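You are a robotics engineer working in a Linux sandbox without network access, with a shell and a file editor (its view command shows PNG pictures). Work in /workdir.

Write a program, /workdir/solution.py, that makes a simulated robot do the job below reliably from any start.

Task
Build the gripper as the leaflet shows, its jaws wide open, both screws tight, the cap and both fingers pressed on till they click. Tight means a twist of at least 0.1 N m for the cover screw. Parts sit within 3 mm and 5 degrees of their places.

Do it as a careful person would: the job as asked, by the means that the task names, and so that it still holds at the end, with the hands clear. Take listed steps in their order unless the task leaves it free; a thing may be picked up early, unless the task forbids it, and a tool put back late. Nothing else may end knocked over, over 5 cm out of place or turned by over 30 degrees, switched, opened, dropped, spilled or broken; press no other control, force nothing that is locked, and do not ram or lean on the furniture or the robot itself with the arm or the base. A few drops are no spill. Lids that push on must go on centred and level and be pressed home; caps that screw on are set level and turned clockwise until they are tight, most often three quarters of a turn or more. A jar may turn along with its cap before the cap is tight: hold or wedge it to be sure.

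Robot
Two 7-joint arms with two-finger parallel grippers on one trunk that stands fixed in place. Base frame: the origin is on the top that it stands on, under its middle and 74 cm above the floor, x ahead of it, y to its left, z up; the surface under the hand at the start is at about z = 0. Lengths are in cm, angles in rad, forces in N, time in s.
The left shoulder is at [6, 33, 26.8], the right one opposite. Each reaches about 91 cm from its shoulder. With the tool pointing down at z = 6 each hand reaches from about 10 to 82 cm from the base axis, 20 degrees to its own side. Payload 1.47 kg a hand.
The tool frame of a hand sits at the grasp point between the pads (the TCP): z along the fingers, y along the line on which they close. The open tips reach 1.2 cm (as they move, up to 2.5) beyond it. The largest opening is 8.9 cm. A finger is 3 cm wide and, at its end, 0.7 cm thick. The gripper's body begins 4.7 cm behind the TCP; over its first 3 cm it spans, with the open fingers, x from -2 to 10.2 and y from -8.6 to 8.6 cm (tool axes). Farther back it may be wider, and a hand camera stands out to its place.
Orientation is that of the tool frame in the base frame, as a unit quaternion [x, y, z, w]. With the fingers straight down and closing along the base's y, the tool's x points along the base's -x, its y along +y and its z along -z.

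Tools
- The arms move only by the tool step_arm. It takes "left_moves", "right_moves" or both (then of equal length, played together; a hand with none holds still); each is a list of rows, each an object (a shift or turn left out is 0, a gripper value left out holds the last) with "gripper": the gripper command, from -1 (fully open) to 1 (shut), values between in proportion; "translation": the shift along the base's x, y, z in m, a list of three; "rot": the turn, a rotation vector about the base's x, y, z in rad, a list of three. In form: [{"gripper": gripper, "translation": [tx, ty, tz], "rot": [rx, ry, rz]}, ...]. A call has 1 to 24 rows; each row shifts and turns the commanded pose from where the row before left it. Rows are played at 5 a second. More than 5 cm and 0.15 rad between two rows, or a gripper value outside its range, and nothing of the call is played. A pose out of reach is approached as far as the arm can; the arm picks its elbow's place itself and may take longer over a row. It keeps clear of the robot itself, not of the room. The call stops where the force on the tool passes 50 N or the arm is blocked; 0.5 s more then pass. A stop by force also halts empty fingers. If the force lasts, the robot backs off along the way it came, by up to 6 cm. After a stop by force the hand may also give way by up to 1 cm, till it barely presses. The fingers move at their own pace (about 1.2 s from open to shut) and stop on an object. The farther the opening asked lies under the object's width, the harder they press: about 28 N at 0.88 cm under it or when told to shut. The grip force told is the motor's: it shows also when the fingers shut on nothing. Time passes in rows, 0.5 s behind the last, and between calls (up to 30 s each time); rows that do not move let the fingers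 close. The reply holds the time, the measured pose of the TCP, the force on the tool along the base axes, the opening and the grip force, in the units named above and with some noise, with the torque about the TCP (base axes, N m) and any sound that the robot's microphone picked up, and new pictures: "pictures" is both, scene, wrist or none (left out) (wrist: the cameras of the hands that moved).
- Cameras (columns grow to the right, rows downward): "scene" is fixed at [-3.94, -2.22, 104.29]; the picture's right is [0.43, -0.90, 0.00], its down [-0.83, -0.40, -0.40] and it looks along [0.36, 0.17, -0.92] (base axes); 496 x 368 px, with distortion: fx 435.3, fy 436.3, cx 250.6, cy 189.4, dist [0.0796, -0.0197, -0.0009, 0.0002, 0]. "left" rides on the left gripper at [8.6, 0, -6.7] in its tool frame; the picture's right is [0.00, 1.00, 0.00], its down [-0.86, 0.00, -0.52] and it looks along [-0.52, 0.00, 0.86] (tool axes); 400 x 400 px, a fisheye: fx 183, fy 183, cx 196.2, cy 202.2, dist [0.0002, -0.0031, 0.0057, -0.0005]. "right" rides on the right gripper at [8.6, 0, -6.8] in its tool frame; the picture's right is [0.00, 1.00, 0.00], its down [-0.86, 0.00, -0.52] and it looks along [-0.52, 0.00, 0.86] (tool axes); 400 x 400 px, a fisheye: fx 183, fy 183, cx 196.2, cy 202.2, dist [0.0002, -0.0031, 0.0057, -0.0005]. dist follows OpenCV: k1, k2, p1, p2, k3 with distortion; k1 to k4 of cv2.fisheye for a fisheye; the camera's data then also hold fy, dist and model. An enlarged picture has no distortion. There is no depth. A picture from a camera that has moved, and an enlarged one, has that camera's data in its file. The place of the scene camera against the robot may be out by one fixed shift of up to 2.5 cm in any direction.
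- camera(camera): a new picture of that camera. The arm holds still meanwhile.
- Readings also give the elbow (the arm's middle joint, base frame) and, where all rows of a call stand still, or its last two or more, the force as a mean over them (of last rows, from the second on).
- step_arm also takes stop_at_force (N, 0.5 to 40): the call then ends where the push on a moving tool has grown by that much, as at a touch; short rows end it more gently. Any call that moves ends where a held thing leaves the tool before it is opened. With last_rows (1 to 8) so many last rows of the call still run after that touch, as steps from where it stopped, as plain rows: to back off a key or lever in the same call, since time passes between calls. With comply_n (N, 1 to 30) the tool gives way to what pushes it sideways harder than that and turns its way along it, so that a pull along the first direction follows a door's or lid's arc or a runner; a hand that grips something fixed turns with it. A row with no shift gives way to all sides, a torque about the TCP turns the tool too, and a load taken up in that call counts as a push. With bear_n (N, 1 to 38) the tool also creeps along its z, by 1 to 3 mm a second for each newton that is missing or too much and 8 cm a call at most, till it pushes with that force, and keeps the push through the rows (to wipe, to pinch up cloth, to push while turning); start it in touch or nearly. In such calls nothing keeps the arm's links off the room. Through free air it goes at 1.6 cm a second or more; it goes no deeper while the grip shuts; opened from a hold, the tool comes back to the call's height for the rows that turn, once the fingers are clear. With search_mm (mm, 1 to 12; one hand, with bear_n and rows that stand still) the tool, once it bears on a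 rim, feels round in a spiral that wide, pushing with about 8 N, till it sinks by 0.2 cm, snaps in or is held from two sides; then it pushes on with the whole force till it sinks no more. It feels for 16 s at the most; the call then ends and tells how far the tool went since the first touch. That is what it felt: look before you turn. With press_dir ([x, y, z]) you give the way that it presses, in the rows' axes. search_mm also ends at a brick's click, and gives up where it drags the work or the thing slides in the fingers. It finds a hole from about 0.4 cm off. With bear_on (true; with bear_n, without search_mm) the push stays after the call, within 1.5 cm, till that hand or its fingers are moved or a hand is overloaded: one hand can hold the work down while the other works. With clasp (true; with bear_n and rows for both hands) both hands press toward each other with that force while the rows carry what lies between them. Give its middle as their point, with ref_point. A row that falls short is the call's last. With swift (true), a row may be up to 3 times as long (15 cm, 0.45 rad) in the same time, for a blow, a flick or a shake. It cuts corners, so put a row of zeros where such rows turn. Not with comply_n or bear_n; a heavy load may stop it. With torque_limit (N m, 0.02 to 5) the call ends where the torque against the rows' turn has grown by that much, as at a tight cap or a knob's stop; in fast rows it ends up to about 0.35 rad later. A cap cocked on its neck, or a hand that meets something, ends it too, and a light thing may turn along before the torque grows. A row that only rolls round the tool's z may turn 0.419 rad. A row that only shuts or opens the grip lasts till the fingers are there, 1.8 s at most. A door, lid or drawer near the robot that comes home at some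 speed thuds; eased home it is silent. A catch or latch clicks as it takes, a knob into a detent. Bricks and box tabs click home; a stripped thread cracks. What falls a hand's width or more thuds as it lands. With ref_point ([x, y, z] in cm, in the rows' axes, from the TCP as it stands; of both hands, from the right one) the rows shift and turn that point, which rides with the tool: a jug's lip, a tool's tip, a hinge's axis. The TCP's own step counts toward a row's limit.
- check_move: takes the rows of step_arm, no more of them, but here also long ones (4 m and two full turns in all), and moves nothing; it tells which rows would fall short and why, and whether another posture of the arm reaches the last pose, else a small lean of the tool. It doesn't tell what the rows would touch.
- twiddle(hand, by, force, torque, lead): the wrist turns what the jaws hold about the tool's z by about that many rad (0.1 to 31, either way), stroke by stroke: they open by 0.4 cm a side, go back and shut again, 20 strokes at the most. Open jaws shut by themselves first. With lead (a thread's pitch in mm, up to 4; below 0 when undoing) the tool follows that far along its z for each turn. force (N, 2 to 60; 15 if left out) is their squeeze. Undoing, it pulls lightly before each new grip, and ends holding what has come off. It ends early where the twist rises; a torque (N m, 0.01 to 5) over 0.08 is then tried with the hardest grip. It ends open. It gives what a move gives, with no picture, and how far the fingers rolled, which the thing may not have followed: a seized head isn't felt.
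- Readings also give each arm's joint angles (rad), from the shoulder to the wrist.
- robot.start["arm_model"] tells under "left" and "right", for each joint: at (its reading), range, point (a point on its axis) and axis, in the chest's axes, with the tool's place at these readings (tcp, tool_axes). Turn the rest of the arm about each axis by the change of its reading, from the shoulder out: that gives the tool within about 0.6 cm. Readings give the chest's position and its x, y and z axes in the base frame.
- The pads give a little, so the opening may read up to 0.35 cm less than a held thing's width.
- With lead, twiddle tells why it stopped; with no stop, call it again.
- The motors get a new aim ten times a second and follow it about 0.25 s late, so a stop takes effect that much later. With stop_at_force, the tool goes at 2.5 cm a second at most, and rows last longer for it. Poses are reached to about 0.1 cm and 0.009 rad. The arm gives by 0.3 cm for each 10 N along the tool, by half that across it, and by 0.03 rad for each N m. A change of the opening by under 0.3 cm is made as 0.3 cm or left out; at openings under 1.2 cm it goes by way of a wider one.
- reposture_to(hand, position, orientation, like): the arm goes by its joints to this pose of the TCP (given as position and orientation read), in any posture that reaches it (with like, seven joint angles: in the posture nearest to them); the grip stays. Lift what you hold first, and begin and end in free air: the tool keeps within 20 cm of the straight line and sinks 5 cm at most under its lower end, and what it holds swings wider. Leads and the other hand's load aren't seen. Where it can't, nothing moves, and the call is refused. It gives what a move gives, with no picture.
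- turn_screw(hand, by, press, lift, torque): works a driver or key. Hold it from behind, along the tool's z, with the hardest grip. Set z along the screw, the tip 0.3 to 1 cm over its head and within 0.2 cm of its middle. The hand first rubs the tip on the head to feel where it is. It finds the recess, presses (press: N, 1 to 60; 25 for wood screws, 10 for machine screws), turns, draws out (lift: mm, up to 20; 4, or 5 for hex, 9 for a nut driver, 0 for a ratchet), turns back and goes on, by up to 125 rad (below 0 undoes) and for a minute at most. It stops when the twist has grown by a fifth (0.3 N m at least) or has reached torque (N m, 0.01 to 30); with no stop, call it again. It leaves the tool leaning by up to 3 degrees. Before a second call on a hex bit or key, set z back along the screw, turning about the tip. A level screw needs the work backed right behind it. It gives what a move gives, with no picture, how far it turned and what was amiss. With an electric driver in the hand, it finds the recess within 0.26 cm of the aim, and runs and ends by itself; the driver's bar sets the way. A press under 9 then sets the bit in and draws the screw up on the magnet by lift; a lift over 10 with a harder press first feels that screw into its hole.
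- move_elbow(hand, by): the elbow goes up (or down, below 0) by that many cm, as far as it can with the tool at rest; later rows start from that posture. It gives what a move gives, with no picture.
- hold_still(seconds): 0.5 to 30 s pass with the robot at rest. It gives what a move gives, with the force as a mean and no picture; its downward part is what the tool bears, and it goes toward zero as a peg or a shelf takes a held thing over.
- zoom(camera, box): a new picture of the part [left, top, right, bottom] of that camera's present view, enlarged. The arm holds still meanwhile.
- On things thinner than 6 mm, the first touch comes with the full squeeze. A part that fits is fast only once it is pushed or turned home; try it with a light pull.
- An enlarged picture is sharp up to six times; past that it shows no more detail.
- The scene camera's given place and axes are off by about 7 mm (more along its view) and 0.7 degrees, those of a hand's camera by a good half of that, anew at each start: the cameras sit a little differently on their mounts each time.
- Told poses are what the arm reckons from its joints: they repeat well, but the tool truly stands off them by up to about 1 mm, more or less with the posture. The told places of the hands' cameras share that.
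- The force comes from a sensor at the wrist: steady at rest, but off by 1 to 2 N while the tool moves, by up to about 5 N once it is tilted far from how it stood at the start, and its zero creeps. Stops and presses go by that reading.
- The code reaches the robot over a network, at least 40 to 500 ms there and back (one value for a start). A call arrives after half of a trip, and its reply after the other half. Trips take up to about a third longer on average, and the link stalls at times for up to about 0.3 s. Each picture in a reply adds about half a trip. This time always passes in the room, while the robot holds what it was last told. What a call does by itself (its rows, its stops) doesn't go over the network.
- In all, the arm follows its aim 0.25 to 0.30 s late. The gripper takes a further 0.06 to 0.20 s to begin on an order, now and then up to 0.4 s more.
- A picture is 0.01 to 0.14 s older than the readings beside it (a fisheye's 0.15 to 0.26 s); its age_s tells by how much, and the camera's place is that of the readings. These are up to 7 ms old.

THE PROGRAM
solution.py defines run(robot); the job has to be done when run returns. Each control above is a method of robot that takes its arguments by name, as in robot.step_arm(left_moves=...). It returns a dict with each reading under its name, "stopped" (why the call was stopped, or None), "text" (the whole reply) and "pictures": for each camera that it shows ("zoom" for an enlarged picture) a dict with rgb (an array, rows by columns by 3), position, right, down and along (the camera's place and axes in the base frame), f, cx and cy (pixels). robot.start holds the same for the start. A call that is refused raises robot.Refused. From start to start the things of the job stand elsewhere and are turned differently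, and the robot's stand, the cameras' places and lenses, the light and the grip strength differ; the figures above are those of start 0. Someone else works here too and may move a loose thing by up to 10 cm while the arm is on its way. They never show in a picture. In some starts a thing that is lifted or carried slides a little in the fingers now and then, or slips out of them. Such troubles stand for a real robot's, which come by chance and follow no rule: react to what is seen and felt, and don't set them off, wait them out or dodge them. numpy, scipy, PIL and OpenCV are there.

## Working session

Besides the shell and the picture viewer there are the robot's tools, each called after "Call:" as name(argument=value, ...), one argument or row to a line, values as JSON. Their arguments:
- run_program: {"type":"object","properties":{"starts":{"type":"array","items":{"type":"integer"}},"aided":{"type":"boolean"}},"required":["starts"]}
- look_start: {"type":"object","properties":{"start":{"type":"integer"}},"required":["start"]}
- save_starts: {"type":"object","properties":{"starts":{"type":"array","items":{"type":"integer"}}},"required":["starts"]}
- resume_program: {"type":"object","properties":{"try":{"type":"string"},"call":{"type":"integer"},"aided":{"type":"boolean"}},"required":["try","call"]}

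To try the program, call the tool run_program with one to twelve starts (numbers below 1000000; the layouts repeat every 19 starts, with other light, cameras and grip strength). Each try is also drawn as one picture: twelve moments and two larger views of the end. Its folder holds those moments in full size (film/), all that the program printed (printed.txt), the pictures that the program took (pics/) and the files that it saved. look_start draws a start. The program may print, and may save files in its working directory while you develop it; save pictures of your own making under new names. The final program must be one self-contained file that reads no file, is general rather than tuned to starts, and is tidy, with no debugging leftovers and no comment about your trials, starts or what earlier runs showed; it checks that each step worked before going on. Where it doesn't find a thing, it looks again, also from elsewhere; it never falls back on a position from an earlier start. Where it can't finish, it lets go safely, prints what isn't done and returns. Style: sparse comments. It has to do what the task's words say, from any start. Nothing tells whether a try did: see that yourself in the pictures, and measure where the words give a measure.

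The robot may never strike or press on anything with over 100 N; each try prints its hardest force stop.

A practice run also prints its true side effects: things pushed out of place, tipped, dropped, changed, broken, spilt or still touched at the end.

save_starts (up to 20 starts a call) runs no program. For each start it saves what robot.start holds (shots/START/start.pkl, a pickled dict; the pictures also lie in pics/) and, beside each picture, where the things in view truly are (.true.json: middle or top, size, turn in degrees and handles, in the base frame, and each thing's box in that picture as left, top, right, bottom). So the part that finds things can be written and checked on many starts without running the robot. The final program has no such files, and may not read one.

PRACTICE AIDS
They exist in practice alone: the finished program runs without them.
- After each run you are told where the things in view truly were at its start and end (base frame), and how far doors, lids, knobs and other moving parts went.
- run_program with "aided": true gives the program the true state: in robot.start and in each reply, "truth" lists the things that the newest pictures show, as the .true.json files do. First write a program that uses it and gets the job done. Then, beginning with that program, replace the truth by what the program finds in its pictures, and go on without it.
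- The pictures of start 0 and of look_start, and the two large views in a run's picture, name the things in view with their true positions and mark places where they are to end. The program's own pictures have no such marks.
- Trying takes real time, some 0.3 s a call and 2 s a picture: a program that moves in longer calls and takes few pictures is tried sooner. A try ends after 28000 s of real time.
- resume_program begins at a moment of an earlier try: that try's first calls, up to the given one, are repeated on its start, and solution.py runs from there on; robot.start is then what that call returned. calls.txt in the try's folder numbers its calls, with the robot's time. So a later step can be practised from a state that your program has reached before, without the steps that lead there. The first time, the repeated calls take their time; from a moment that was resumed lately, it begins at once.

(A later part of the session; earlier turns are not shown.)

View /workdir/v/a.png

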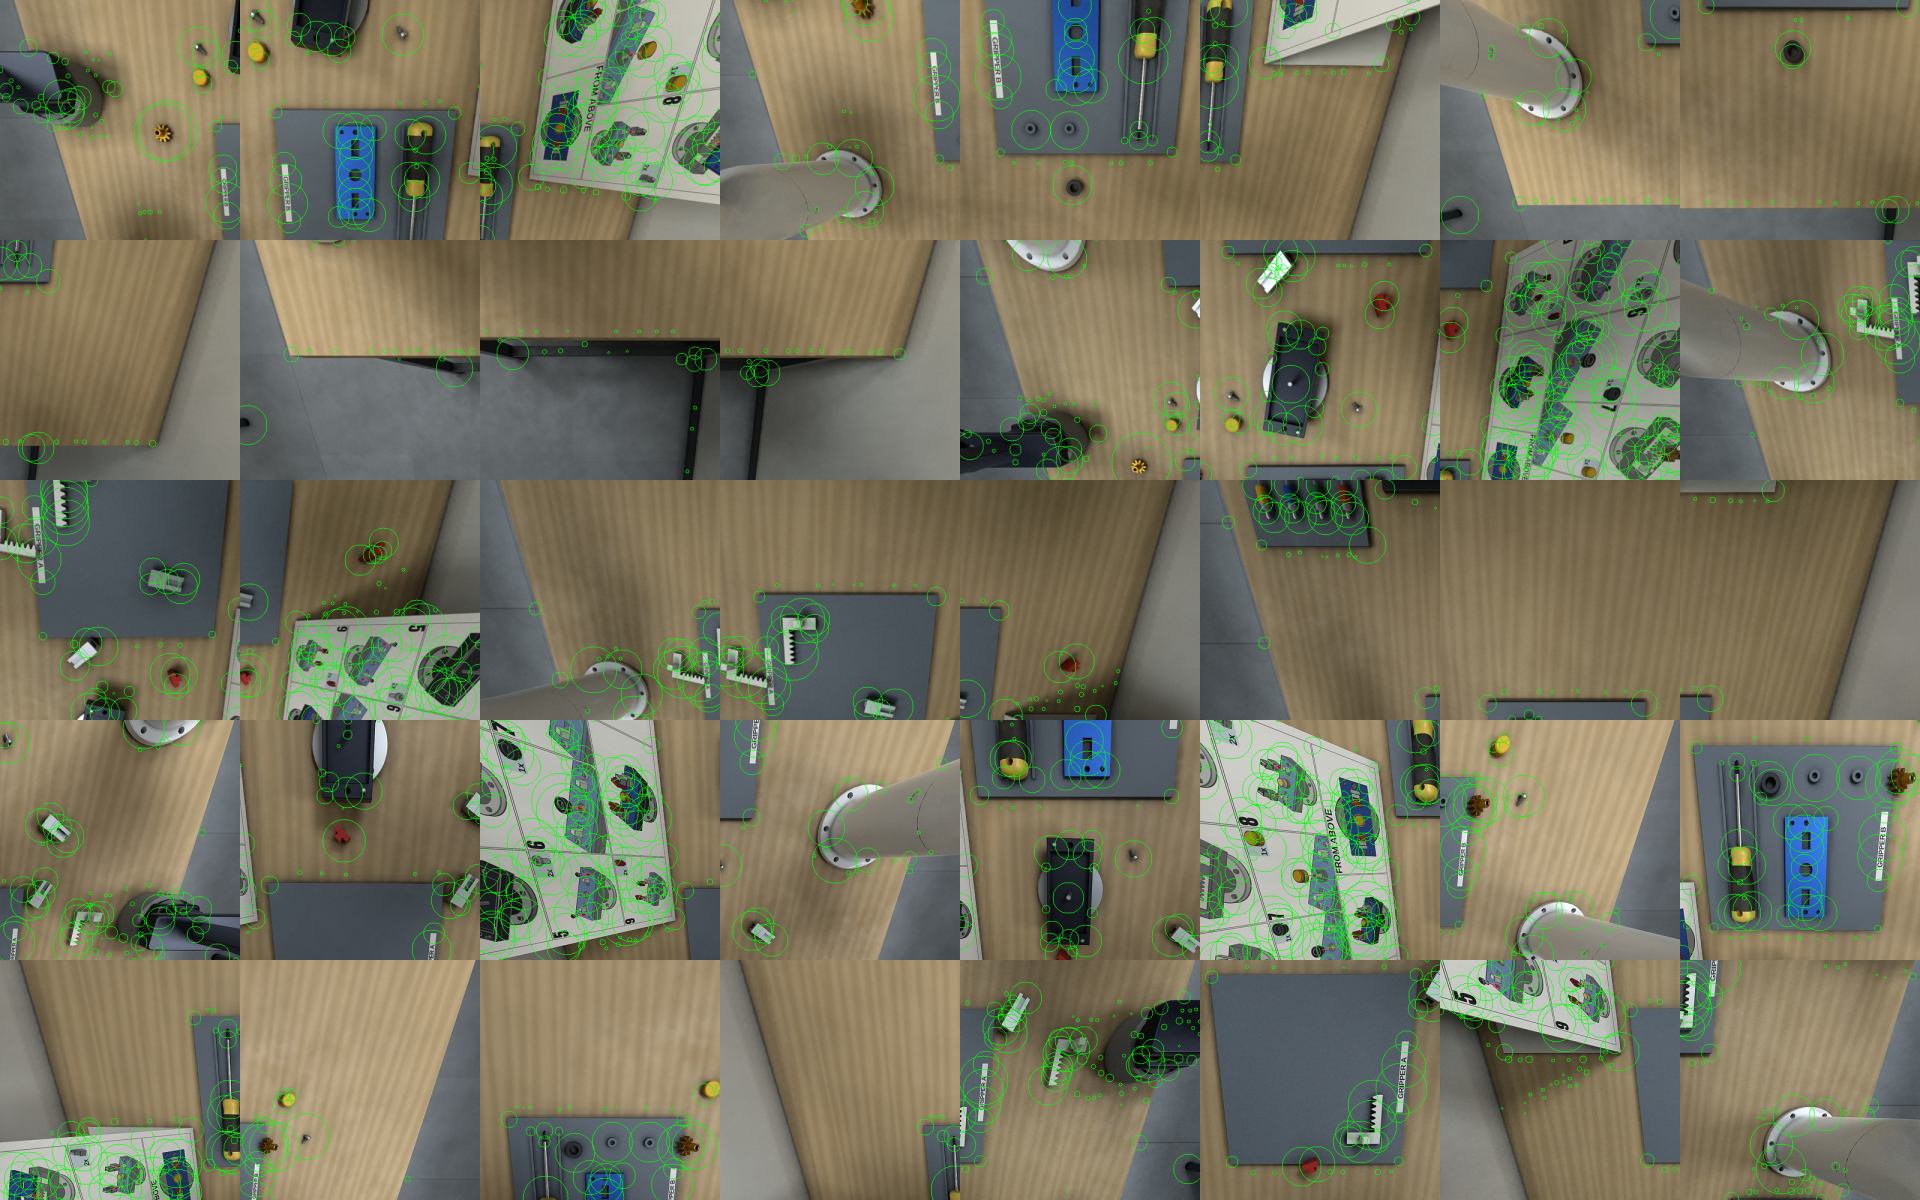

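```bash
cd /workdir && ls && wc -l src/*.py && cat src/a_geom.py src/b_shape.py
```

```text
__pycache__
build.sh
dev.py
lib0.py
mont.py
mt.py
pics
rect.py
runs
shapes_dev.py
shots
solution.py
src
start0
t1.py
t2.py
t3.py
v
x1.py
x2.py
   79 src/a_geom.py
  107 src/b_shape.py
  121 src/c_parts.py
  280 src/d_vision.py
  323 src/e_motion.py
  182 src/f_scene.py
   15 src/y_debug.py
 1107 total
"""Builds the leaflet's rack-and-pinion gripper with two arms. Lengths are in cm."""
import copy
import itertools

import cv2
import numpy as np
from numpy.linalg import inv, norm
from scipy.spatial import ConvexHull
from scipy.spatial.transform import Rotation

PI = np.pi
X, Y, Z = np.eye(3)
HANDS = ("left", "right")


class Failed(Exception):
    """A step that did not work."""


# ---------------------------------------------------------------- poses

def pose(at=(0, 0, 0), rot=None):
    T = np.eye(4)
    T[:3, 3] = at
    if rot is not None:
        T[:3, :3] = rot
    return T


def shift(x=0.0, y=0.0, z=0.0):
    return pose((x, y, z))


def turn(axis, angle=1.0):
    return pose(rot=Rotation.from_rotvec(np.multiply(axis, angle)).as_matrix())


def carry(T, points):
    return np.asarray(points, float) @ T[:3, :3].T + T[:3, 3]


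def unit(v):
    return v / (norm(v, axis=-1, keepdims=True) + 1e-12)


def gap_between(A, B):
    """Shift and rotation vector, in the outer frame, that take pose A to pose B."""
    return np.r_[B[:3, 3] - A[:3, 3], Rotation.from_matrix(B[:3, :3] @ A[:3, :3].T).as_rotvec()]


def nudged(T, d):
    return pose(T[:3, 3] + d[:3], turn(d[3:])[:3, :3] @ T[:3, :3])


def heading(v):
    return np.arctan2(v[1], v[0])


def angle_between(a, b):
    return np.arccos(np.clip(unit(a) @ unit(b), -1, 1))


def wrap(angle, period=2 * PI):
    return (angle + period / 2) % period - period / 2


def swung(T, axis, to):
    """T, turned about its origin by the least angle that lays its own axis along 'to'."""
    now = T[:3, :3] @ axis
    hinge = np.cross(now, to)
    if norm(hinge) < 1e-6:
        hinge = np.cross(now, (0, 1, 0) if abs(now[1]) < 0.9 else (1, 0, 0))
    return nudged(T, np.r_[0, 0, 0, unit(hinge) * angle_between(now, to)])


def tool_down(yaw=0.0, pitch=0.0):
    """Fingers down; a positive pitch lifts the camera's side."""
    return turn(Z, yaw) @ turn(Y, PI + pitch)


# ---------------------------------------------------------------- shapes

def rect(x0, x1, y0, y1):
    return [(x0, y0), (x1, y0), (x1, y1), (x0, y1)]


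def prism(outline, z0, z1, cut=False, edges="bst"):
    """'edges' names those that show: bottom, sides, top."""
    return dict(outline=np.array(outline, float), z=(z0, z1), cut=cut, edges=edges)


def rod(r, z0, z1, at=(0, 0), cut=False, edges="bst"):
    a = np.arange(48) * PI / 24
    return dict(prism(np.c_[np.cos(a), np.sin(a)] * r + at, z0, z1, cut, edges), r=r, at=np.array(at, float))


class Shape:
    """A stack of prisms and rods, with sample points along its edges."""

    def __init__(self, solids, spacing, cell=0.01):
        self.solids, self.spacing, self.cell = solids, spacing, cell
        corners = np.vstack([np.c_[s["outline"], np.full(len(s["outline"]), z)]
                             for s in solids if not s["cut"] for z in s["z"]])
        self.hull = corners[ConvexHull(corners).vertices]
        self.levels = np.unique([s["z"] for s in solids])
        self.low, self.high = corners.min(0), corners.max(0)
        self.middle = (self.low + self.high) / 2
        self.radius = norm(self.hull - self.middle, axis=1).max()
        self.layers = self._raster()
        self.points, self.tangents = self._edges()
        self.sketches = {}

    def _raster(self):
        size = np.ceil((self.high - self.low)[:2] / self.cell).astype(int) + 3
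        layers = np.zeros((len(self.levels) + 1, size[1], size[0]), np.uint8)
        for layer, z in zip(layers[1:], (self.levels[1:] + self.levels[:-1]) / 2):
            for s in self.solids:
                if s["z"][0] < z < s["z"][1]:
                    pixels = np.round(((s["outline"] - self.low[:2]) / self.cell + 1) * 16).astype(np.int32)
                    cv2.fillPoly(layer, [pixels], int(not s["cut"]), shift=4)
            layer[:] = cv2.erode(layer, np.ones((3, 3), np.uint8))
        return layers

    def _along(self, a, b):
        n = max(1, int(norm(b - a) / self.spacing + 0.37))
        return a + (b - a) * ((np.arange(n) + 0.5) / n)[:, None], np.tile(unit(b - a), (n, 1))

    def _edges(self):
        runs = []
        for s in self.solids:
            for z, name in zip(s["z"], "bt"):
                if name not in s["edges"]:
                    continue
                if "r" in s:
                    a = np.linspace(0, 2 * PI, max(12, int(2 * PI * s["r"] / self.spacing)), endpoint=False)
                    out = np.c_[np.cos(a), np.sin(a), 0 * a]
                    runs.append((out * s["r"] + np.r_[s["at"], z], np.cross(Z, out)))
                else:
                    ring = np.c_[s["outline"], np.full(len(s["outline"]), z)]
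                    runs += [self._along(a, b) for a, b in zip(ring, np.roll(ring, -1, 0))]
            if "s" in s["edges"] and "r" not in s:
                runs += [self._along(np.r_[c, s["z"][0]], np.r_[c, s["z"][1]]) for c in s["outline"]]
        return tuple(np.vstack(part) for part in zip(*runs))

    def edges_from(self, eye):
        """The edge points that this eye sees, with their tangents."""
        runs = [(self.points, self.tangents)]
        for s in self.solids:
            if "r" in s and "s" in s["edges"] and not s["cut"]:
                away = eye[:2] - s["at"]
                half = np.arccos(min(1.0, s["r"] / (norm(away) + 1e-9)))
                for a in heading(away) + np.array([-half, half]) if half > 0 else ():
                    c = s["at"] + s["r"] * np.array([np.cos(a), np.sin(a)])
                    runs.append(self._along(np.r_[c, s["z"][0]], np.r_[c, s["z"][1]]))
        points, tangents = (np.vstack(part) for part in zip(*runs))
        seen = ~self.hides(points, eye) & (np.abs((tangents * unit(points - eye)).sum(1)) < 0.95)
        return points[seen], tangents[seen]

    def sketch(self, eye):
        """A few of the edge points seen from about that way, and the length of edge that each stands for."""
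        key = tuple(np.round(unit(eye - self.middle) * 5))
        if key not in self.sketches:
            points, tangents = self.edges_from(self.middle + unit(np.array(key)) * 40)
            shown = np.sqrt(1 - (tangents @ unit(np.array(key))) ** 2).cumsum()
            picked = np.searchsorted(shown, (np.arange(70) + 0.5) * shown[-1] / 70)
            self.sketches[key] = points[picked], tangents[picked], shown[-1] * self.spacing / 70
        return self.sketches[key]

    def inside(self, points):
        cells = ((points[..., :2] - self.low[:2]) / self.cell + 1.5).astype(np.int32)
        return self.layers[np.searchsorted(self.levels, points[..., 2]),
                           cells[..., 1].clip(0, self.layers.shape[1] - 1),
                           cells[..., 0].clip(0, self.layers.shape[2] - 1)] > 0

    def hides(self, points, eye, samples=40):
        """Which points this shape hides from the eye, all in its own frame."""
        way = unit(eye - points) + 1e-9
        a, b = (self.low - points) / way, (self.high - points) / way
        near = np.maximum(np.minimum(a, b).max(1), 5 * self.cell)
        far = np.minimum(np.maximum(a, b).min(1), norm(eye - points, axis=1))
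        hit = far > near
        if hit.any():
            t = near[hit, None] + (far - near)[hit, None] * np.linspace(0.02, 1, samples) ** 1.5
            hit[hit] = self.inside(points[hit, None] + way[hit, None] * t[..., None]).any(1)
        return hit
```

```bash
cd /workdir && cat src/c_parts.py
```

```text
# ---------------------------------------------------------------- the things

BOARD_TOP, FLOOR, RIM, LID = 0.9, 4.9, 6.0, 6.8    # heights: a board; the body's pocket, rim and cover
POST, HOLE = 4.34, 6.0                             # how far out the open jaws' posts and the screws stand
SIDES = (-1, 1)


def body_solids():
    solids = [rod(4.75, 0, 1.0, edges="t"), rod(2.3, 1.0, 3.7, edges=""), prism(rect(-6.8, 6.8, -2.9, 2.9), 3.7, RIM),
              prism(rect(-5.24, 5.24, -2.455, 2.455), FLOOR, RIM, cut=True, edges="t"),
              rod(0.3, FLOOR, 8.7, edges="st"), rod(0.2, 8.7, 8.8, edges="t")]
    for s in SIDES:
        solids += [rod(0.335, FLOOR, RIM, (s * HOLE, 0), cut=True, edges="t"),
                   rod(0.25, RIM, 6.62, (s * 6.0, s * 1.9), edges="st"), rod(0.15, 6.62, 6.72, (s * 6.0, s * 1.9), edges="t")]
    return solids


def cover_solids():
    solids = [prism(rect(-6.8, 6.8, -2.9, 2.9), 0, 0.8), rod(0.925, 0, 0.8, cut=True)]
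    for s in SIDES:
        solids += [prism(rect(s * 2.69, s * 4.975, -0.57, 0.57), 0, 0.8, cut=True),
                   rod(0.335, 0, 0.8, (s * HOLE, 0), cut=True), rod(0.275, 0, 0.8, (s * 6.0, s * 1.9), cut=True)]
    return solids


def slide_solids():
    teeth = [(x + dx, y) for x in 1.61 + 0.785 * np.arange(5, -1, -1)
             for dx, y in ((0.275, -1.55), (0.083, -1.02), (-0.083, -1.02), (-0.275, -1.55))]
    outline = [(-0.8, -2.35), (5.9, -2.35), (5.9, -1.55), *teeth, (0.8, -1.55), (0.8, 2.35), (-0.8, 2.35)]
    bulk = [prism(rect(-0.8, 0.8, -2.35, 2.35), 0, 0.98, edges=""), prism(rect(0.8, 5.9, -2.35, -1.02), 0, 0.98, edges="")]
    return [prism(outline, 0, 0.98), prism(rect(-0.5, 0.5, -0.5, 0.5), 0.98, 3.3),
            prism(rect(-0.42, 0.42, -0.42, 0.42), 3.3, 3.4, edges="t")], bulk


def pinion_solids():
    tooth = np.array([(0.915, -0.154), (1.22, -0.168), (1.47, -0.06), (1.47, 0.06), (1.22, 0.168), (0.915, 0.154)])
    outline = np.vstack([tooth @ turn(Z, PI / 2 + k * PI / 5)[:2, :2].T for k in range(10)])
    return [prism(outline, 0, 0.95), rod(0.6, 0.95, 2.6), rod(0.35, 0, 2.6, cut=True)], [rod(1.47, 0, 0.95)]


def driver_solids():
    profile = [(0.12, 0, 0.3, ""), (0.27, 0.3, 1.45, "s"), (0.29, 1.45, 10.1, "bs"), (1.1, 10.1, 10.35, "b"),
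               (1.32, 10.35, 12.6, "st"), (1.42, 12.6, 14.2, ""), (1.63, 14.2, 19.1, "s"), (1.45, 19.1, 19.8, ""),
               (1.0, 19.8, 20.4, "")]
    return [rod(r, z0, z1, edges=edges) for r, z0, z1, edges in profile]


def board_solids(fitted):
    solids = [prism(rect(-12, 12, -13, 13), 0, BOARD_TOP, edges="t"), prism(rect(-4.5, 4.5, -12.9, -11.85), 0, BOARD_TOP, edges="t")]
    if fitted:
        solids += [rod(0.7, BOARD_TOP, 1.9, (8.5, y), edges="t") for y in (-2.5, -8)]
        solids += [prism(rect(-10, 10, y - 0.2, y + 0.2), BOARD_TOP, 1.35, edges="t") for y in (5.5, 9.5)]
    return solids


class Kind:
    """A sort of thing: its shape, the ways it lies (which of its directions is down), and its symmetry about z."""

    def __init__(self, name, count, colour, solids, spacing, downs, period=2 * PI, cell=0.01):
        solids, bulk = solids if isinstance(solids, tuple) else (solids, solids[:1])
        self.name, self.count, self.colour, self.period = name, count, colour, period
        self.shape, self.bulk = Shape(solids, spacing, cell), bulk + solids[1:]
        self.downs = unit(np.array(downs, float))

    def lying(self, down, yaw=0.0):
        """The pose on the table, with the middle over the origin."""
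        T = turn(Z, yaw) @ swung(np.eye(4), down, -Z)
        return shift(*-carry(T, self.shape.middle)[:2], -carry(T, self.shape.hull)[:, 2].min()) @ T

    def poses(self, step, downs=None):
        found = []
        for down in self.downs if downs is None else downs:
            period = self.period if abs(down[2]) > 0.999 else 2 * PI
            first = self.lying(down)
            found += [turn(Z, yaw) @ first for yaw in np.linspace(0, period, max(1, round(period / step)), endpoint=False)]
        return found

    def any_poses(self, step):
        downs = [(np.sin(tilt) * np.cos(a), np.sin(tilt) * np.sin(a), -np.cos(tilt))
                 for tilt in np.linspace(0, PI, round(PI / step) + 1)
                 for a in np.linspace(0, self.period, max(1, round(self.period * np.sin(tilt) / step)), endpoint=False)]
        return self.poses(step, np.array(downs))

    def twin(self, T, near):
        """Of the poses that look like T, the one most like 'near'."""
        R = T[:3, :3].T @ near[:3, :3]
        angle = np.arctan2(R[1, 0] - R[0, 1], R[0, 0] + R[1, 1])
        return T @ turn(Z, angle - wrap(angle, self.period) if self.period else angle)


# Colours: hue and its spread in degrees, then the ranges of saturation and brightness.
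RED, YELLOW, BLUE = (0, 18, 0.45, 1, 25, 255), (44, 18, 0.62, 1, 35, 255), (220, 25, 0.5, 1, 30, 255)
DARK, PALE, GREY = (0, 180, 0, 0.5, 0, 95), (0, 180, 0, 0.33, 55, 255), (0, 180, 0, 0.36, 20, 255)
ANY = (0, 180, 0, 1, 0, 255)

BODY = Kind("body", 1, DARK, body_solids(), 0.15, [-Z], PI, 0.02)
COVER = Kind("cover", 1, BLUE, cover_solids(), 0.15, [-Z], PI, 0.02)
SLIDE = Kind("slide", 2, PALE, slide_solids(), 0.1, [-Z])
PINION = Kind("pinion", 1, YELLOW, pinion_solids(), 0.1, [-Z], PI / 5)
SCREW = Kind("screw", 2, GREY, [rod(0.2, 0, 0.12, edges="b"), rod(0.287, 0.12, 1.19, edges="s"), rod(0.545, 1.19, 1.52),
                          rod(0.43, 1.52, 1.6, edges="t")], 0.05, [(1, 0, -0.24), Z], 0)
BUSH = Kind("bush", 1, DARK, [rod(0.89, 0, 0.75), rod(1.2, 0.75, 1.55), rod(0.68, 0, 1.55, cut=True)], 0.1, [-Z, Z], 0)
CAP = Kind("cap", 1, YELLOW, [rod(1.1, 0, 0.94), rod(1.1, 0.94, 1.31, edges="st"), rod(0.95, 1.31, 1.45, edges="t"),
                      rod(0.33, 0, 0.9, cut=True, edges="b")], 0.1, [-Z, Z], 0)
FINGER = Kind("finger", 2, PALE, [
    prism(rect(-1, 1, -1, 1), 0, 1.42), prism(rect(-1, 1, -1, 1), 1.42, 2.41, edges="st"),
    prism(rect(-0.57, 0.57, -0.57, 0.57), 0, 1.42, cut=True, edges="b"),
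    prism([(-0.4, -0.9), (1, -0.9), (1, -0.37), (0.366, -0.65), (0.366, 0.65), (1, 0.37), (1, 0.9), (-0.4, 0.9)], 2.41, 4.56)],
    0.1, [-X, X, -Y, Y, -Z])
PAD = Kind("pad", 2, RED, [prism([(0.77, -1.1), (0.77, 1.1), (0, 1.1), (0, 0.32), (-0.635, 0.6), (-0.635, -0.6), (0, -0.32),
                             (0, -1.1)], 0, 3.1)], 0.1, [-Z, X, -X])
DRIVER = Kind("screwdriver", 1, ANY, driver_solids(), 0.15, [(1, 0, -0.09)], 0, 0.02)
BOARD = Kind("jaw board", 1, GREY, board_solids(False), 0.5, [-Z], cell=0.1)
TRAY = Kind("cover board", 1, GREY, board_solids(True), 0.5, [-Z], cell=0.1)
LEAFLET = Kind("leaflet", 1, ANY, [prism(rect(-21, 21, 0, 30.5), -0.3, 0, edges="t")], 0.6, [(0, -0.87, -0.5)], cell=0.1)

PALM = Shape([prism(rect(-2.2, 2.2, -9, 9), -12, -4.4)], 5, 0.2)
JAW = Shape([prism(rect(-1.58, 1.58, -0.04, 0.75), -4, 0.06), prism(rect(-0.85, 0.85, 0, 1.3), -4, -0.75),
             prism(rect(-1.4, 1.4, -0.1, 2.2), -7.5, -3.7), prism(rect(-1.0, 1.0, 0, 5), -7.5, -4.6)], 5, 0.02)
```

```bash
cd /workdir && cat src/d_vision.py
```

```text
# ---------------------------------------------------------------- pictures and edge fitting

BINS = 12          # directions of edges told apart in a search
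CHANCE = 0.33      # the support that an edge needs to count for a pose
SHIFTS = np.array([s for s in itertools.product(np.linspace(-1, 1, 15), repeat=2) if norm(s) < 1.05])


class View:
    """An enlarged picture with its camera; 'mount' is the hand's correction of the told camera pose."""

    def __init__(self, picture, mount):
        self.rgb, self.f = picture["rgb"], picture["f"]
        self.centre = np.array([picture["cx"], picture["cy"]])
        axes = np.c_[picture["right"], picture["down"], picture["along"]]
        self.told = pose(picture["position"], Rotation.from_matrix(axes).as_matrix())
        self.mount, self.drift, self.screens, self.cache = mount, np.zeros(3), [], {}
        self.blank = np.zeros(self.rgb.shape[:2], bool)

    @property
    def camera(self):
        return shift(*self.drift) @ self.told @ self.mount

    def project(self, points):
        p = carry(inv(self.camera), points)
        return p[..., :2] / np.maximum(p[..., 2:], 0.1) * self.f + self.centre

    def on_plane(self, pixels, z):
        pixels, camera = np.atleast_2d(pixels), self.camera
        way = np.c_[(pixels - self.centre) / self.f, np.ones(len(pixels))] @ camera[:3, :3].T
        return camera[:3, 3] + way * (z - camera[2, 3]) / np.minimum(way[:, 2:], -1e-3)

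    def scale_at(self, point):
        """Pixels to the cm."""
        return self.f / max(1.0, carry(inv(self.camera), point)[2])

    @property
    def ground_scale(self):
        return self.scale_at(self.on_plane(self.centre, 0)[0])

    def field(self, blur):
        """Colour gradients as a doubled-angle vector (two channels), and the gradient at which an edge counts half."""
        if blur not in self.cache:
            image = cv2.GaussianBlur(self.rgb.astype(np.float32), (0, 0), blur)
            gx = cv2.Sobel(image, cv2.CV_32F, 1, 0, scale=blur / 8)
            gy = cv2.Sobel(image, cv2.CV_32F, 0, 1, scale=blur / 8)
            mean = np.full((1, 3), 1 / 3)
            self.cache[blur] = np.dstack([cv2.transform(gx * gx - gy * gy, mean), cv2.transform(2 * gx * gy, mean),
                                          1.0 + 0.02 * cv2.transform(image, mean)])
        return self.cache[blur]

    def responses(self, spread):
        """For each direction, how strong an edge lies within 'spread' pixels; stacked, with a blank margin."""
        if spread not in self.cache:
            a, b, floor = cv2.split(self.field(0.8 if spread < 3 else 1.5))
            power = np.hypot(a, b) + 1e-6
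            strength = power / (power + 2 * floor ** 2)
            disc = cv2.getStructuringElement(cv2.MORPH_ELLIPSE, (2 * spread + 1,) * 2)
            layers = []
            for angle in np.arange(BINS) * 2 * PI / BINS:
                match = np.maximum((a * float(np.cos(angle)) + b * float(np.sin(angle))) / power, 0)
                layer = cv2.blur(cv2.dilate(strength * match * match, disc), (spread | 1,) * 2)
                layers.append(np.pad(100 * (layer - CHANCE) * ~self.blank, 1).astype(np.int8))
            self.cache[spread] = np.array(layers)
        return self.cache[spread]

    def coloured(self, colour):
        if colour not in self.cache:
            hue, spread, dull, rich, dark, bright = colour
            h, s, v = cv2.split(cv2.cvtColor(cv2.blur(self.rgb, (3, 3)).astype(np.float32), cv2.COLOR_RGB2HSV))
            self.cache[colour] = (np.abs(wrap(h - hue, 360)) <= spread) & (s >= dull) & (s <= rich) & (v >= dark) & (v <= bright)
        return self.cache[colour]

    def foreign(self):
        """Pixels that stand out from their wider surroundings."""
        if "foreign" not in self.cache:
            ground = cv2.medianBlur(self.rgb, int(6 * self.ground_scale) | 1) + np.float32(15)
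            ratio = np.log((cv2.blur(self.rgb, (3, 3)) + np.float32(15)) / ground)
            self.cache["foreign"] = (np.abs(ratio.mean(2)) > 0.17) | (np.ptp(ratio, axis=2) > 0.12)
        return self.cache["foreign"]

    def blot(self, solids, T):
        """Leaves what these solids cover out of all further searches."""
        self.blank = self.blank | grown(self.silhouette(solids, T), 0.35 * self.ground_scale)
        self.cache = {key: value for key, value in self.cache.items() if not isinstance(key, int)}

    def busy_spots(self):
        """Pixels where edges of several directions crowd, with how much they do."""
        scale, (a, b, floor) = self.ground_scale, cv2.split(self.field(0.8))
        power = np.hypot(a, b)
        whole, a, b = (cv2.GaussianBlur(c * ~self.blank / (power + 3 * floor ** 2), (0, 0), 0.5 * scale) for c in (power, a, b))
        busy = whole - np.hypot(a, b)
        peaks = (busy >= cv2.dilate(busy, np.ones((int(1.6 * scale) | 1,) * 2))) & (busy > 0.2)
        return np.argwhere(peaks)[:, ::-1].astype(float), busy[peaks]

    def sample(self, image, pixels):
        flat = pixels.reshape(len(pixels), -1, 2).astype(np.float32)
        found = cv2.remap(image, flat, None, cv2.INTER_LINEAR, borderMode=cv2.BORDER_REPLICATE)
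        return found.reshape(pixels.shape[:-1] + image.shape[2:])

    def open_to(self, points, screens=(), margin=4):
        """Which points lie in the picture, hidden neither by the robot nor by the screens."""
        pixels = self.project(points)
        seen = ((pixels > margin) & (pixels < np.array(self.rgb.shape[1::-1]) - 1 - margin)).all(1)
        seen[seen] = ~self.blank[tuple(pixels[seen].astype(int).T[::-1])]
        for shape, T in self.screens + list(screens):
            if seen.any():
                back = inv(T)
                seen[seen] = ~shape.hides(carry(back, points[seen]), carry(back, self.camera[:3, 3]))
        return seen

    def normals(self, points, tangents):
        pixels = self.project(points)
        return pixels, unit(self.project(points + 0.01 * tangents) - pixels)[:, ::-1] * (1, -1)

    def nearest_edges(self, pixels, normals, blur, reach):
        """Offset along each normal to the likeliest picture edge, that edge's strength (0 to 1), and its weight.

        With a wide reach, the points first agree on one shift."""
        step = max(0.5, blur * 0.7)
        count = int(np.ceil(reach * (1.3 if reach > 4 else 1) / step))
        offsets = np.arange(-count - 1, count + 2) * step
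        spots = pixels[:, None] + offsets[:, None] * normals[:, None]
        side = normals[:, None, ::-1] * (1.5 * blur, -1.5 * blur)
        field = sum(self.sample(self.field(blur), spots + k * side) for k in (-1, 0, 1)) / 3
        nx, ny = normals.T[..., None]
        power = np.sqrt(np.maximum(field[..., 0] * (nx * nx - ny * ny) + field[..., 1] * 2 * nx * ny, 0))
        left, mid, right, offsets = power[:, :-2], power[:, 1:-1], power[:, 2:], offsets[1:-1]
        strength = mid ** 2 / (mid ** 2 + field[:, 1:-1, 2] ** 2) * ((mid >= left) & (mid > right))
        rows, agreed = np.arange(len(pixels)), np.zeros(len(pixels))
        if reach > 4:
            soft = strength.copy()
            for k in range(1, count // 3 + 1):
                fade = np.exp(-(4.5 * k / count) ** 2)
                soft[:, k:] = np.maximum(soft[:, k:], fade * strength[:, :-k])
                soft[:, :-k] = np.maximum(soft[:, :-k], fade * strength[:, k:])
            along = reach * SHIFTS @ normals.T
            votes = soft[rows, np.round(along / step).astype(int) + count].sum(1)
            agreed, reach = along[(votes * (1 - 0.1 * (SHIFTS ** 2).sum(1))).argmax()], reach / 2
        best = (strength * np.exp(-((offsets - agreed[:, None]) / reach) ** 2)).argmax(1)
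        left, mid, right, strength = (a[rows, best] for a in (left, mid, right, strength))
        miss = offsets[best] + (0.5 * (right - left) / (2 * mid - left - right + 1e-6)).clip(-0.5, 0.5) * step
        return miss, strength, strength / np.sqrt(1 + ((miss - agreed) / (0.35 * reach)) ** 2) / blur

    def silhouette(self, solids, T):
        mask = np.zeros(self.rgb.shape[:2], np.uint8)
        for s in solids:
            corners = carry(T, np.vstack([np.c_[s["outline"], np.full(len(s["outline"]), z)] for z in s["z"]]))
            if not s["cut"] and carry(inv(self.camera), corners)[:, 2].min() > 1:
                cv2.fillConvexPoly(mask, cv2.convexHull(self.project(corners).round().astype(np.int32)), 1)
        return mask > 0


class Model:
    """Shapes that move as one, with how far their pose may stray: (shifts, turns) along the axes of 'frame'."""

    def __init__(self, members, T, leeway, frame=None):
        self.members = [(members, np.eye(4))] if isinstance(members, Shape) else members
        self.T = self.prior = T
        axes = np.kron(np.eye(2), np.eye(3) if frame is None else frame[:3, :3])
        self.hold = 3.0 / np.array(leeway)[:, None] * axes.T
        self.share = self.gain = self.length = 0.0

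    def placed(self):
        return [(shape, self.T @ T) for shape, T in self.members]

    def outline(self, view, screens):
        """Visible edge points and tangents in the model's frame, and the length that each stands for."""
        runs, placed = [], self.placed()
        for (shape, own), member in zip(self.members, placed):
            T = member[1]
            points, tangents = shape.edges_from(carry(inv(T), view.camera[:3, 3]))
            seen = view.open_to(carry(T, points), screens + [m for m in placed if m is not member])
            runs.append((carry(own, points[seen]), tangents[seen] @ own[:3, :3].T, np.full(seen.sum(), shape.spacing)))
        return [np.concatenate(part) for part in zip(*runs)]


def schedule(reach):
    """Blur and reach, from coarse to fine."""
    reaches = np.geomspace(max(reach, 2.5), 2.0, 3 + int(2.2 * np.log2(max(reach, 2.5) / 2)))
    return [(min((0.8, 1.5, 3.0), key=lambda b: abs(b - r / 10)), r) for r in reaches] + [(0.8, 2.0)]


def fit(views, models, slack, screens=(), wobble=0.05, calibrate=False):
    """Draws the models, which may be out by 'slack', onto the pictures' edges, and notes how well they agree.

    Each camera may stand off by 'wobble'; with 'calibrate', their common mount is corrected too."""
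    views, n = [copy.copy(v) for v in views], 6 * len(models)
    size = n + 3 * len(views) + 6
    steps = schedule(slack * max(v.scale_at(models[0].T[:3, 3]) for v in views))
    for k, (blur, reach) in enumerate(steps):
        if k in (0, len(steps) // 2 + 1):
            outlines = [[m.outline(v, list(screens) + [p for other in models if other is not m for p in other.placed()])
                         for v in views] for m in models]
        H, g = np.zeros((size, size)), np.zeros(size)

        def add(columns, A, b):
            H[np.ix_(columns, columns)] += A.T @ A
            g[columns] += A.T @ b

        for i, model in enumerate(models):
            own_columns, found, lengths = 6 * i + np.arange(6), [np.zeros(1)], [np.full(1, 0.01)]
            add(own_columns, model.hold, model.hold @ gap_between(model.T, model.prior))
            for j, (view, (points, tangents, length)) in enumerate(zip(views, outlines[i])):
                if not len(points):
                    continue
                points, camera = carry(model.T, points), view.camera
                pixels, normals = view.normals(points, tangents @ model.T[:3, :3].T)
                miss, strength, weight = view.nearest_edges(pixels, normals, blur, reach)
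                p = carry(inv(camera), points)
                slope = np.c_[normals, -(normals * p[:, :2]).sum(1) / p[:, 2]] * (view.f / p[:, 2] * weight)[:, None]
                outer = slope @ camera[:3, :3].T
                add(np.r_[own_columns, n + 3 * j + np.arange(3), size - 6:size],
                    np.c_[outer, np.cross(points - model.T[:3, 3], outer), -outer, -slope, np.cross(slope, p)], miss * weight)
                found.append(strength * np.exp(-0.125 * miss ** 2))
                lengths.append(length)
            found, lengths = np.concatenate(found), np.concatenate(lengths)
            model.length, model.share = lengths.sum(), found @ lengths / lengths.sum()
            model.gain = (model.share - CHANCE) * model.length
        for j, view in enumerate(views):
            add(n + 3 * j + np.arange(3), np.eye(3) * 3 / wobble, -view.drift * 3 / wobble)
        hold = np.diag(3 / np.array([0.3, 0.3, 0.6, 0.006, 0.006, 0.006]) * (1 if calibrate else 1e4))
        add(np.arange(size - 6, size), hold, hold @ gap_between(views[0].mount, np.eye(4)) * calibrate)
        step = np.linalg.solve(H, g)
        for i, model in enumerate(models):
            model.T = nudged(model.T, step[6 * i:6 * i + 6])
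        for j, view in enumerate(views):
            view.drift = view.drift + step[n + 3 * j:n + 3 * j + 3]
        if calibrate:
            views[0].mount[:] = views[0].mount @ nudged(np.eye(4), step[-6:])
    return views


def search(views, shape, poses, places, grain):
    """Slides each pose over the places; gives the best placing of each with its gain, best first."""
    centre, places = places.mean(0), places.astype(np.float32)
    totals = np.zeros((len(poses), len(places)), np.float32)
    for view in views:
        pixels, back = view.project(places + poses[0][:3, :3] @ shape.middle), inv(view.camera)
        scale = view.ground_scale
        near = np.flatnonzero((np.abs(pixels - view.centre) < view.centre + scale * shape.radius).all(1))
        if not len(near):
            continue
        layers = view.responses(int(np.clip(round(0.7 * grain * scale), 1, 9)))
        (_, height, width), centre = layers.shape, places[near].mean(0)
        moves = (places[near] @ back[:3, :3].T).astype(np.float32).T[..., None]
        for total, T in zip(totals, poses):
            points, tangents, length = shape.sketch(carry(inv(T), view.camera[:3, 3] - centre))
            points = carry(T, points)
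            normals = view.normals(points + centre, tangents @ T[:3, :3].T)[1]
            layer = np.round(heading(normals.T) * BINS / PI).astype(np.int32) % BINS
            x, y, z = moves + carry(back, points).astype(np.float32).T[:, None]
            z = np.float32(view.f) / np.maximum(z, 1)
            u = (x * z + np.float32(view.centre[0] + 1.5)).clip(0, width - 1).astype(np.int32)
            v = (y * z + np.float32(view.centre[1] + 1.5)).clip(0, height - 1).astype(np.int32)
            total[near] += layers.take((layer * height + v) * width + u).sum(1, dtype=np.int32) * (length / 100)
    return [(totals[i].max(), shift(*places[totals[i].argmax()]) @ poses[i]) for i in np.argsort(-totals.max(1))]


def grid(centre, half, grain, heights=(0.0,)):
    xs, ys = (c + grain * np.arange(-round(h / grain), round(h / grain) + 1) for c, h in zip(centre, np.broadcast_to(half, 2)))
    return np.array(list(itertools.product(xs, ys, heights)))


def grown(mask, pixels):
    return cv2.dilate(mask.astype(np.uint8), cv2.getStructuringElement(cv2.MORPH_ELLIPSE, (int(2 * pixels) | 1,) * 2)) > 0


def tint(views, kind, T, alone=False):
    """How much of what the thing would cover has its colour; if it lies alone, also how well it stands out."""
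    counts = np.array([0, 1.0, 0, 1.0])
    for view in views:
        covered, coloured = view.silhouette(kind.bulk, T), view.coloured(kind.colour) & ~view.blank
        if alone:
            ring = grown(covered, 0.9 * view.ground_scale) & ~grown(covered, 0.35 * view.ground_scale) & ~view.blank
            coloured = coloured & view.foreign()
            counts[2:] += (ring & coloured).sum(), ring.sum()
        counts[:2] += (covered & coloured).sum(), (covered & ~view.blank).sum() + 0.3 * (covered & view.blank).sum()
    return counts[0] / counts[1] - counts[2] / counts[3]
```

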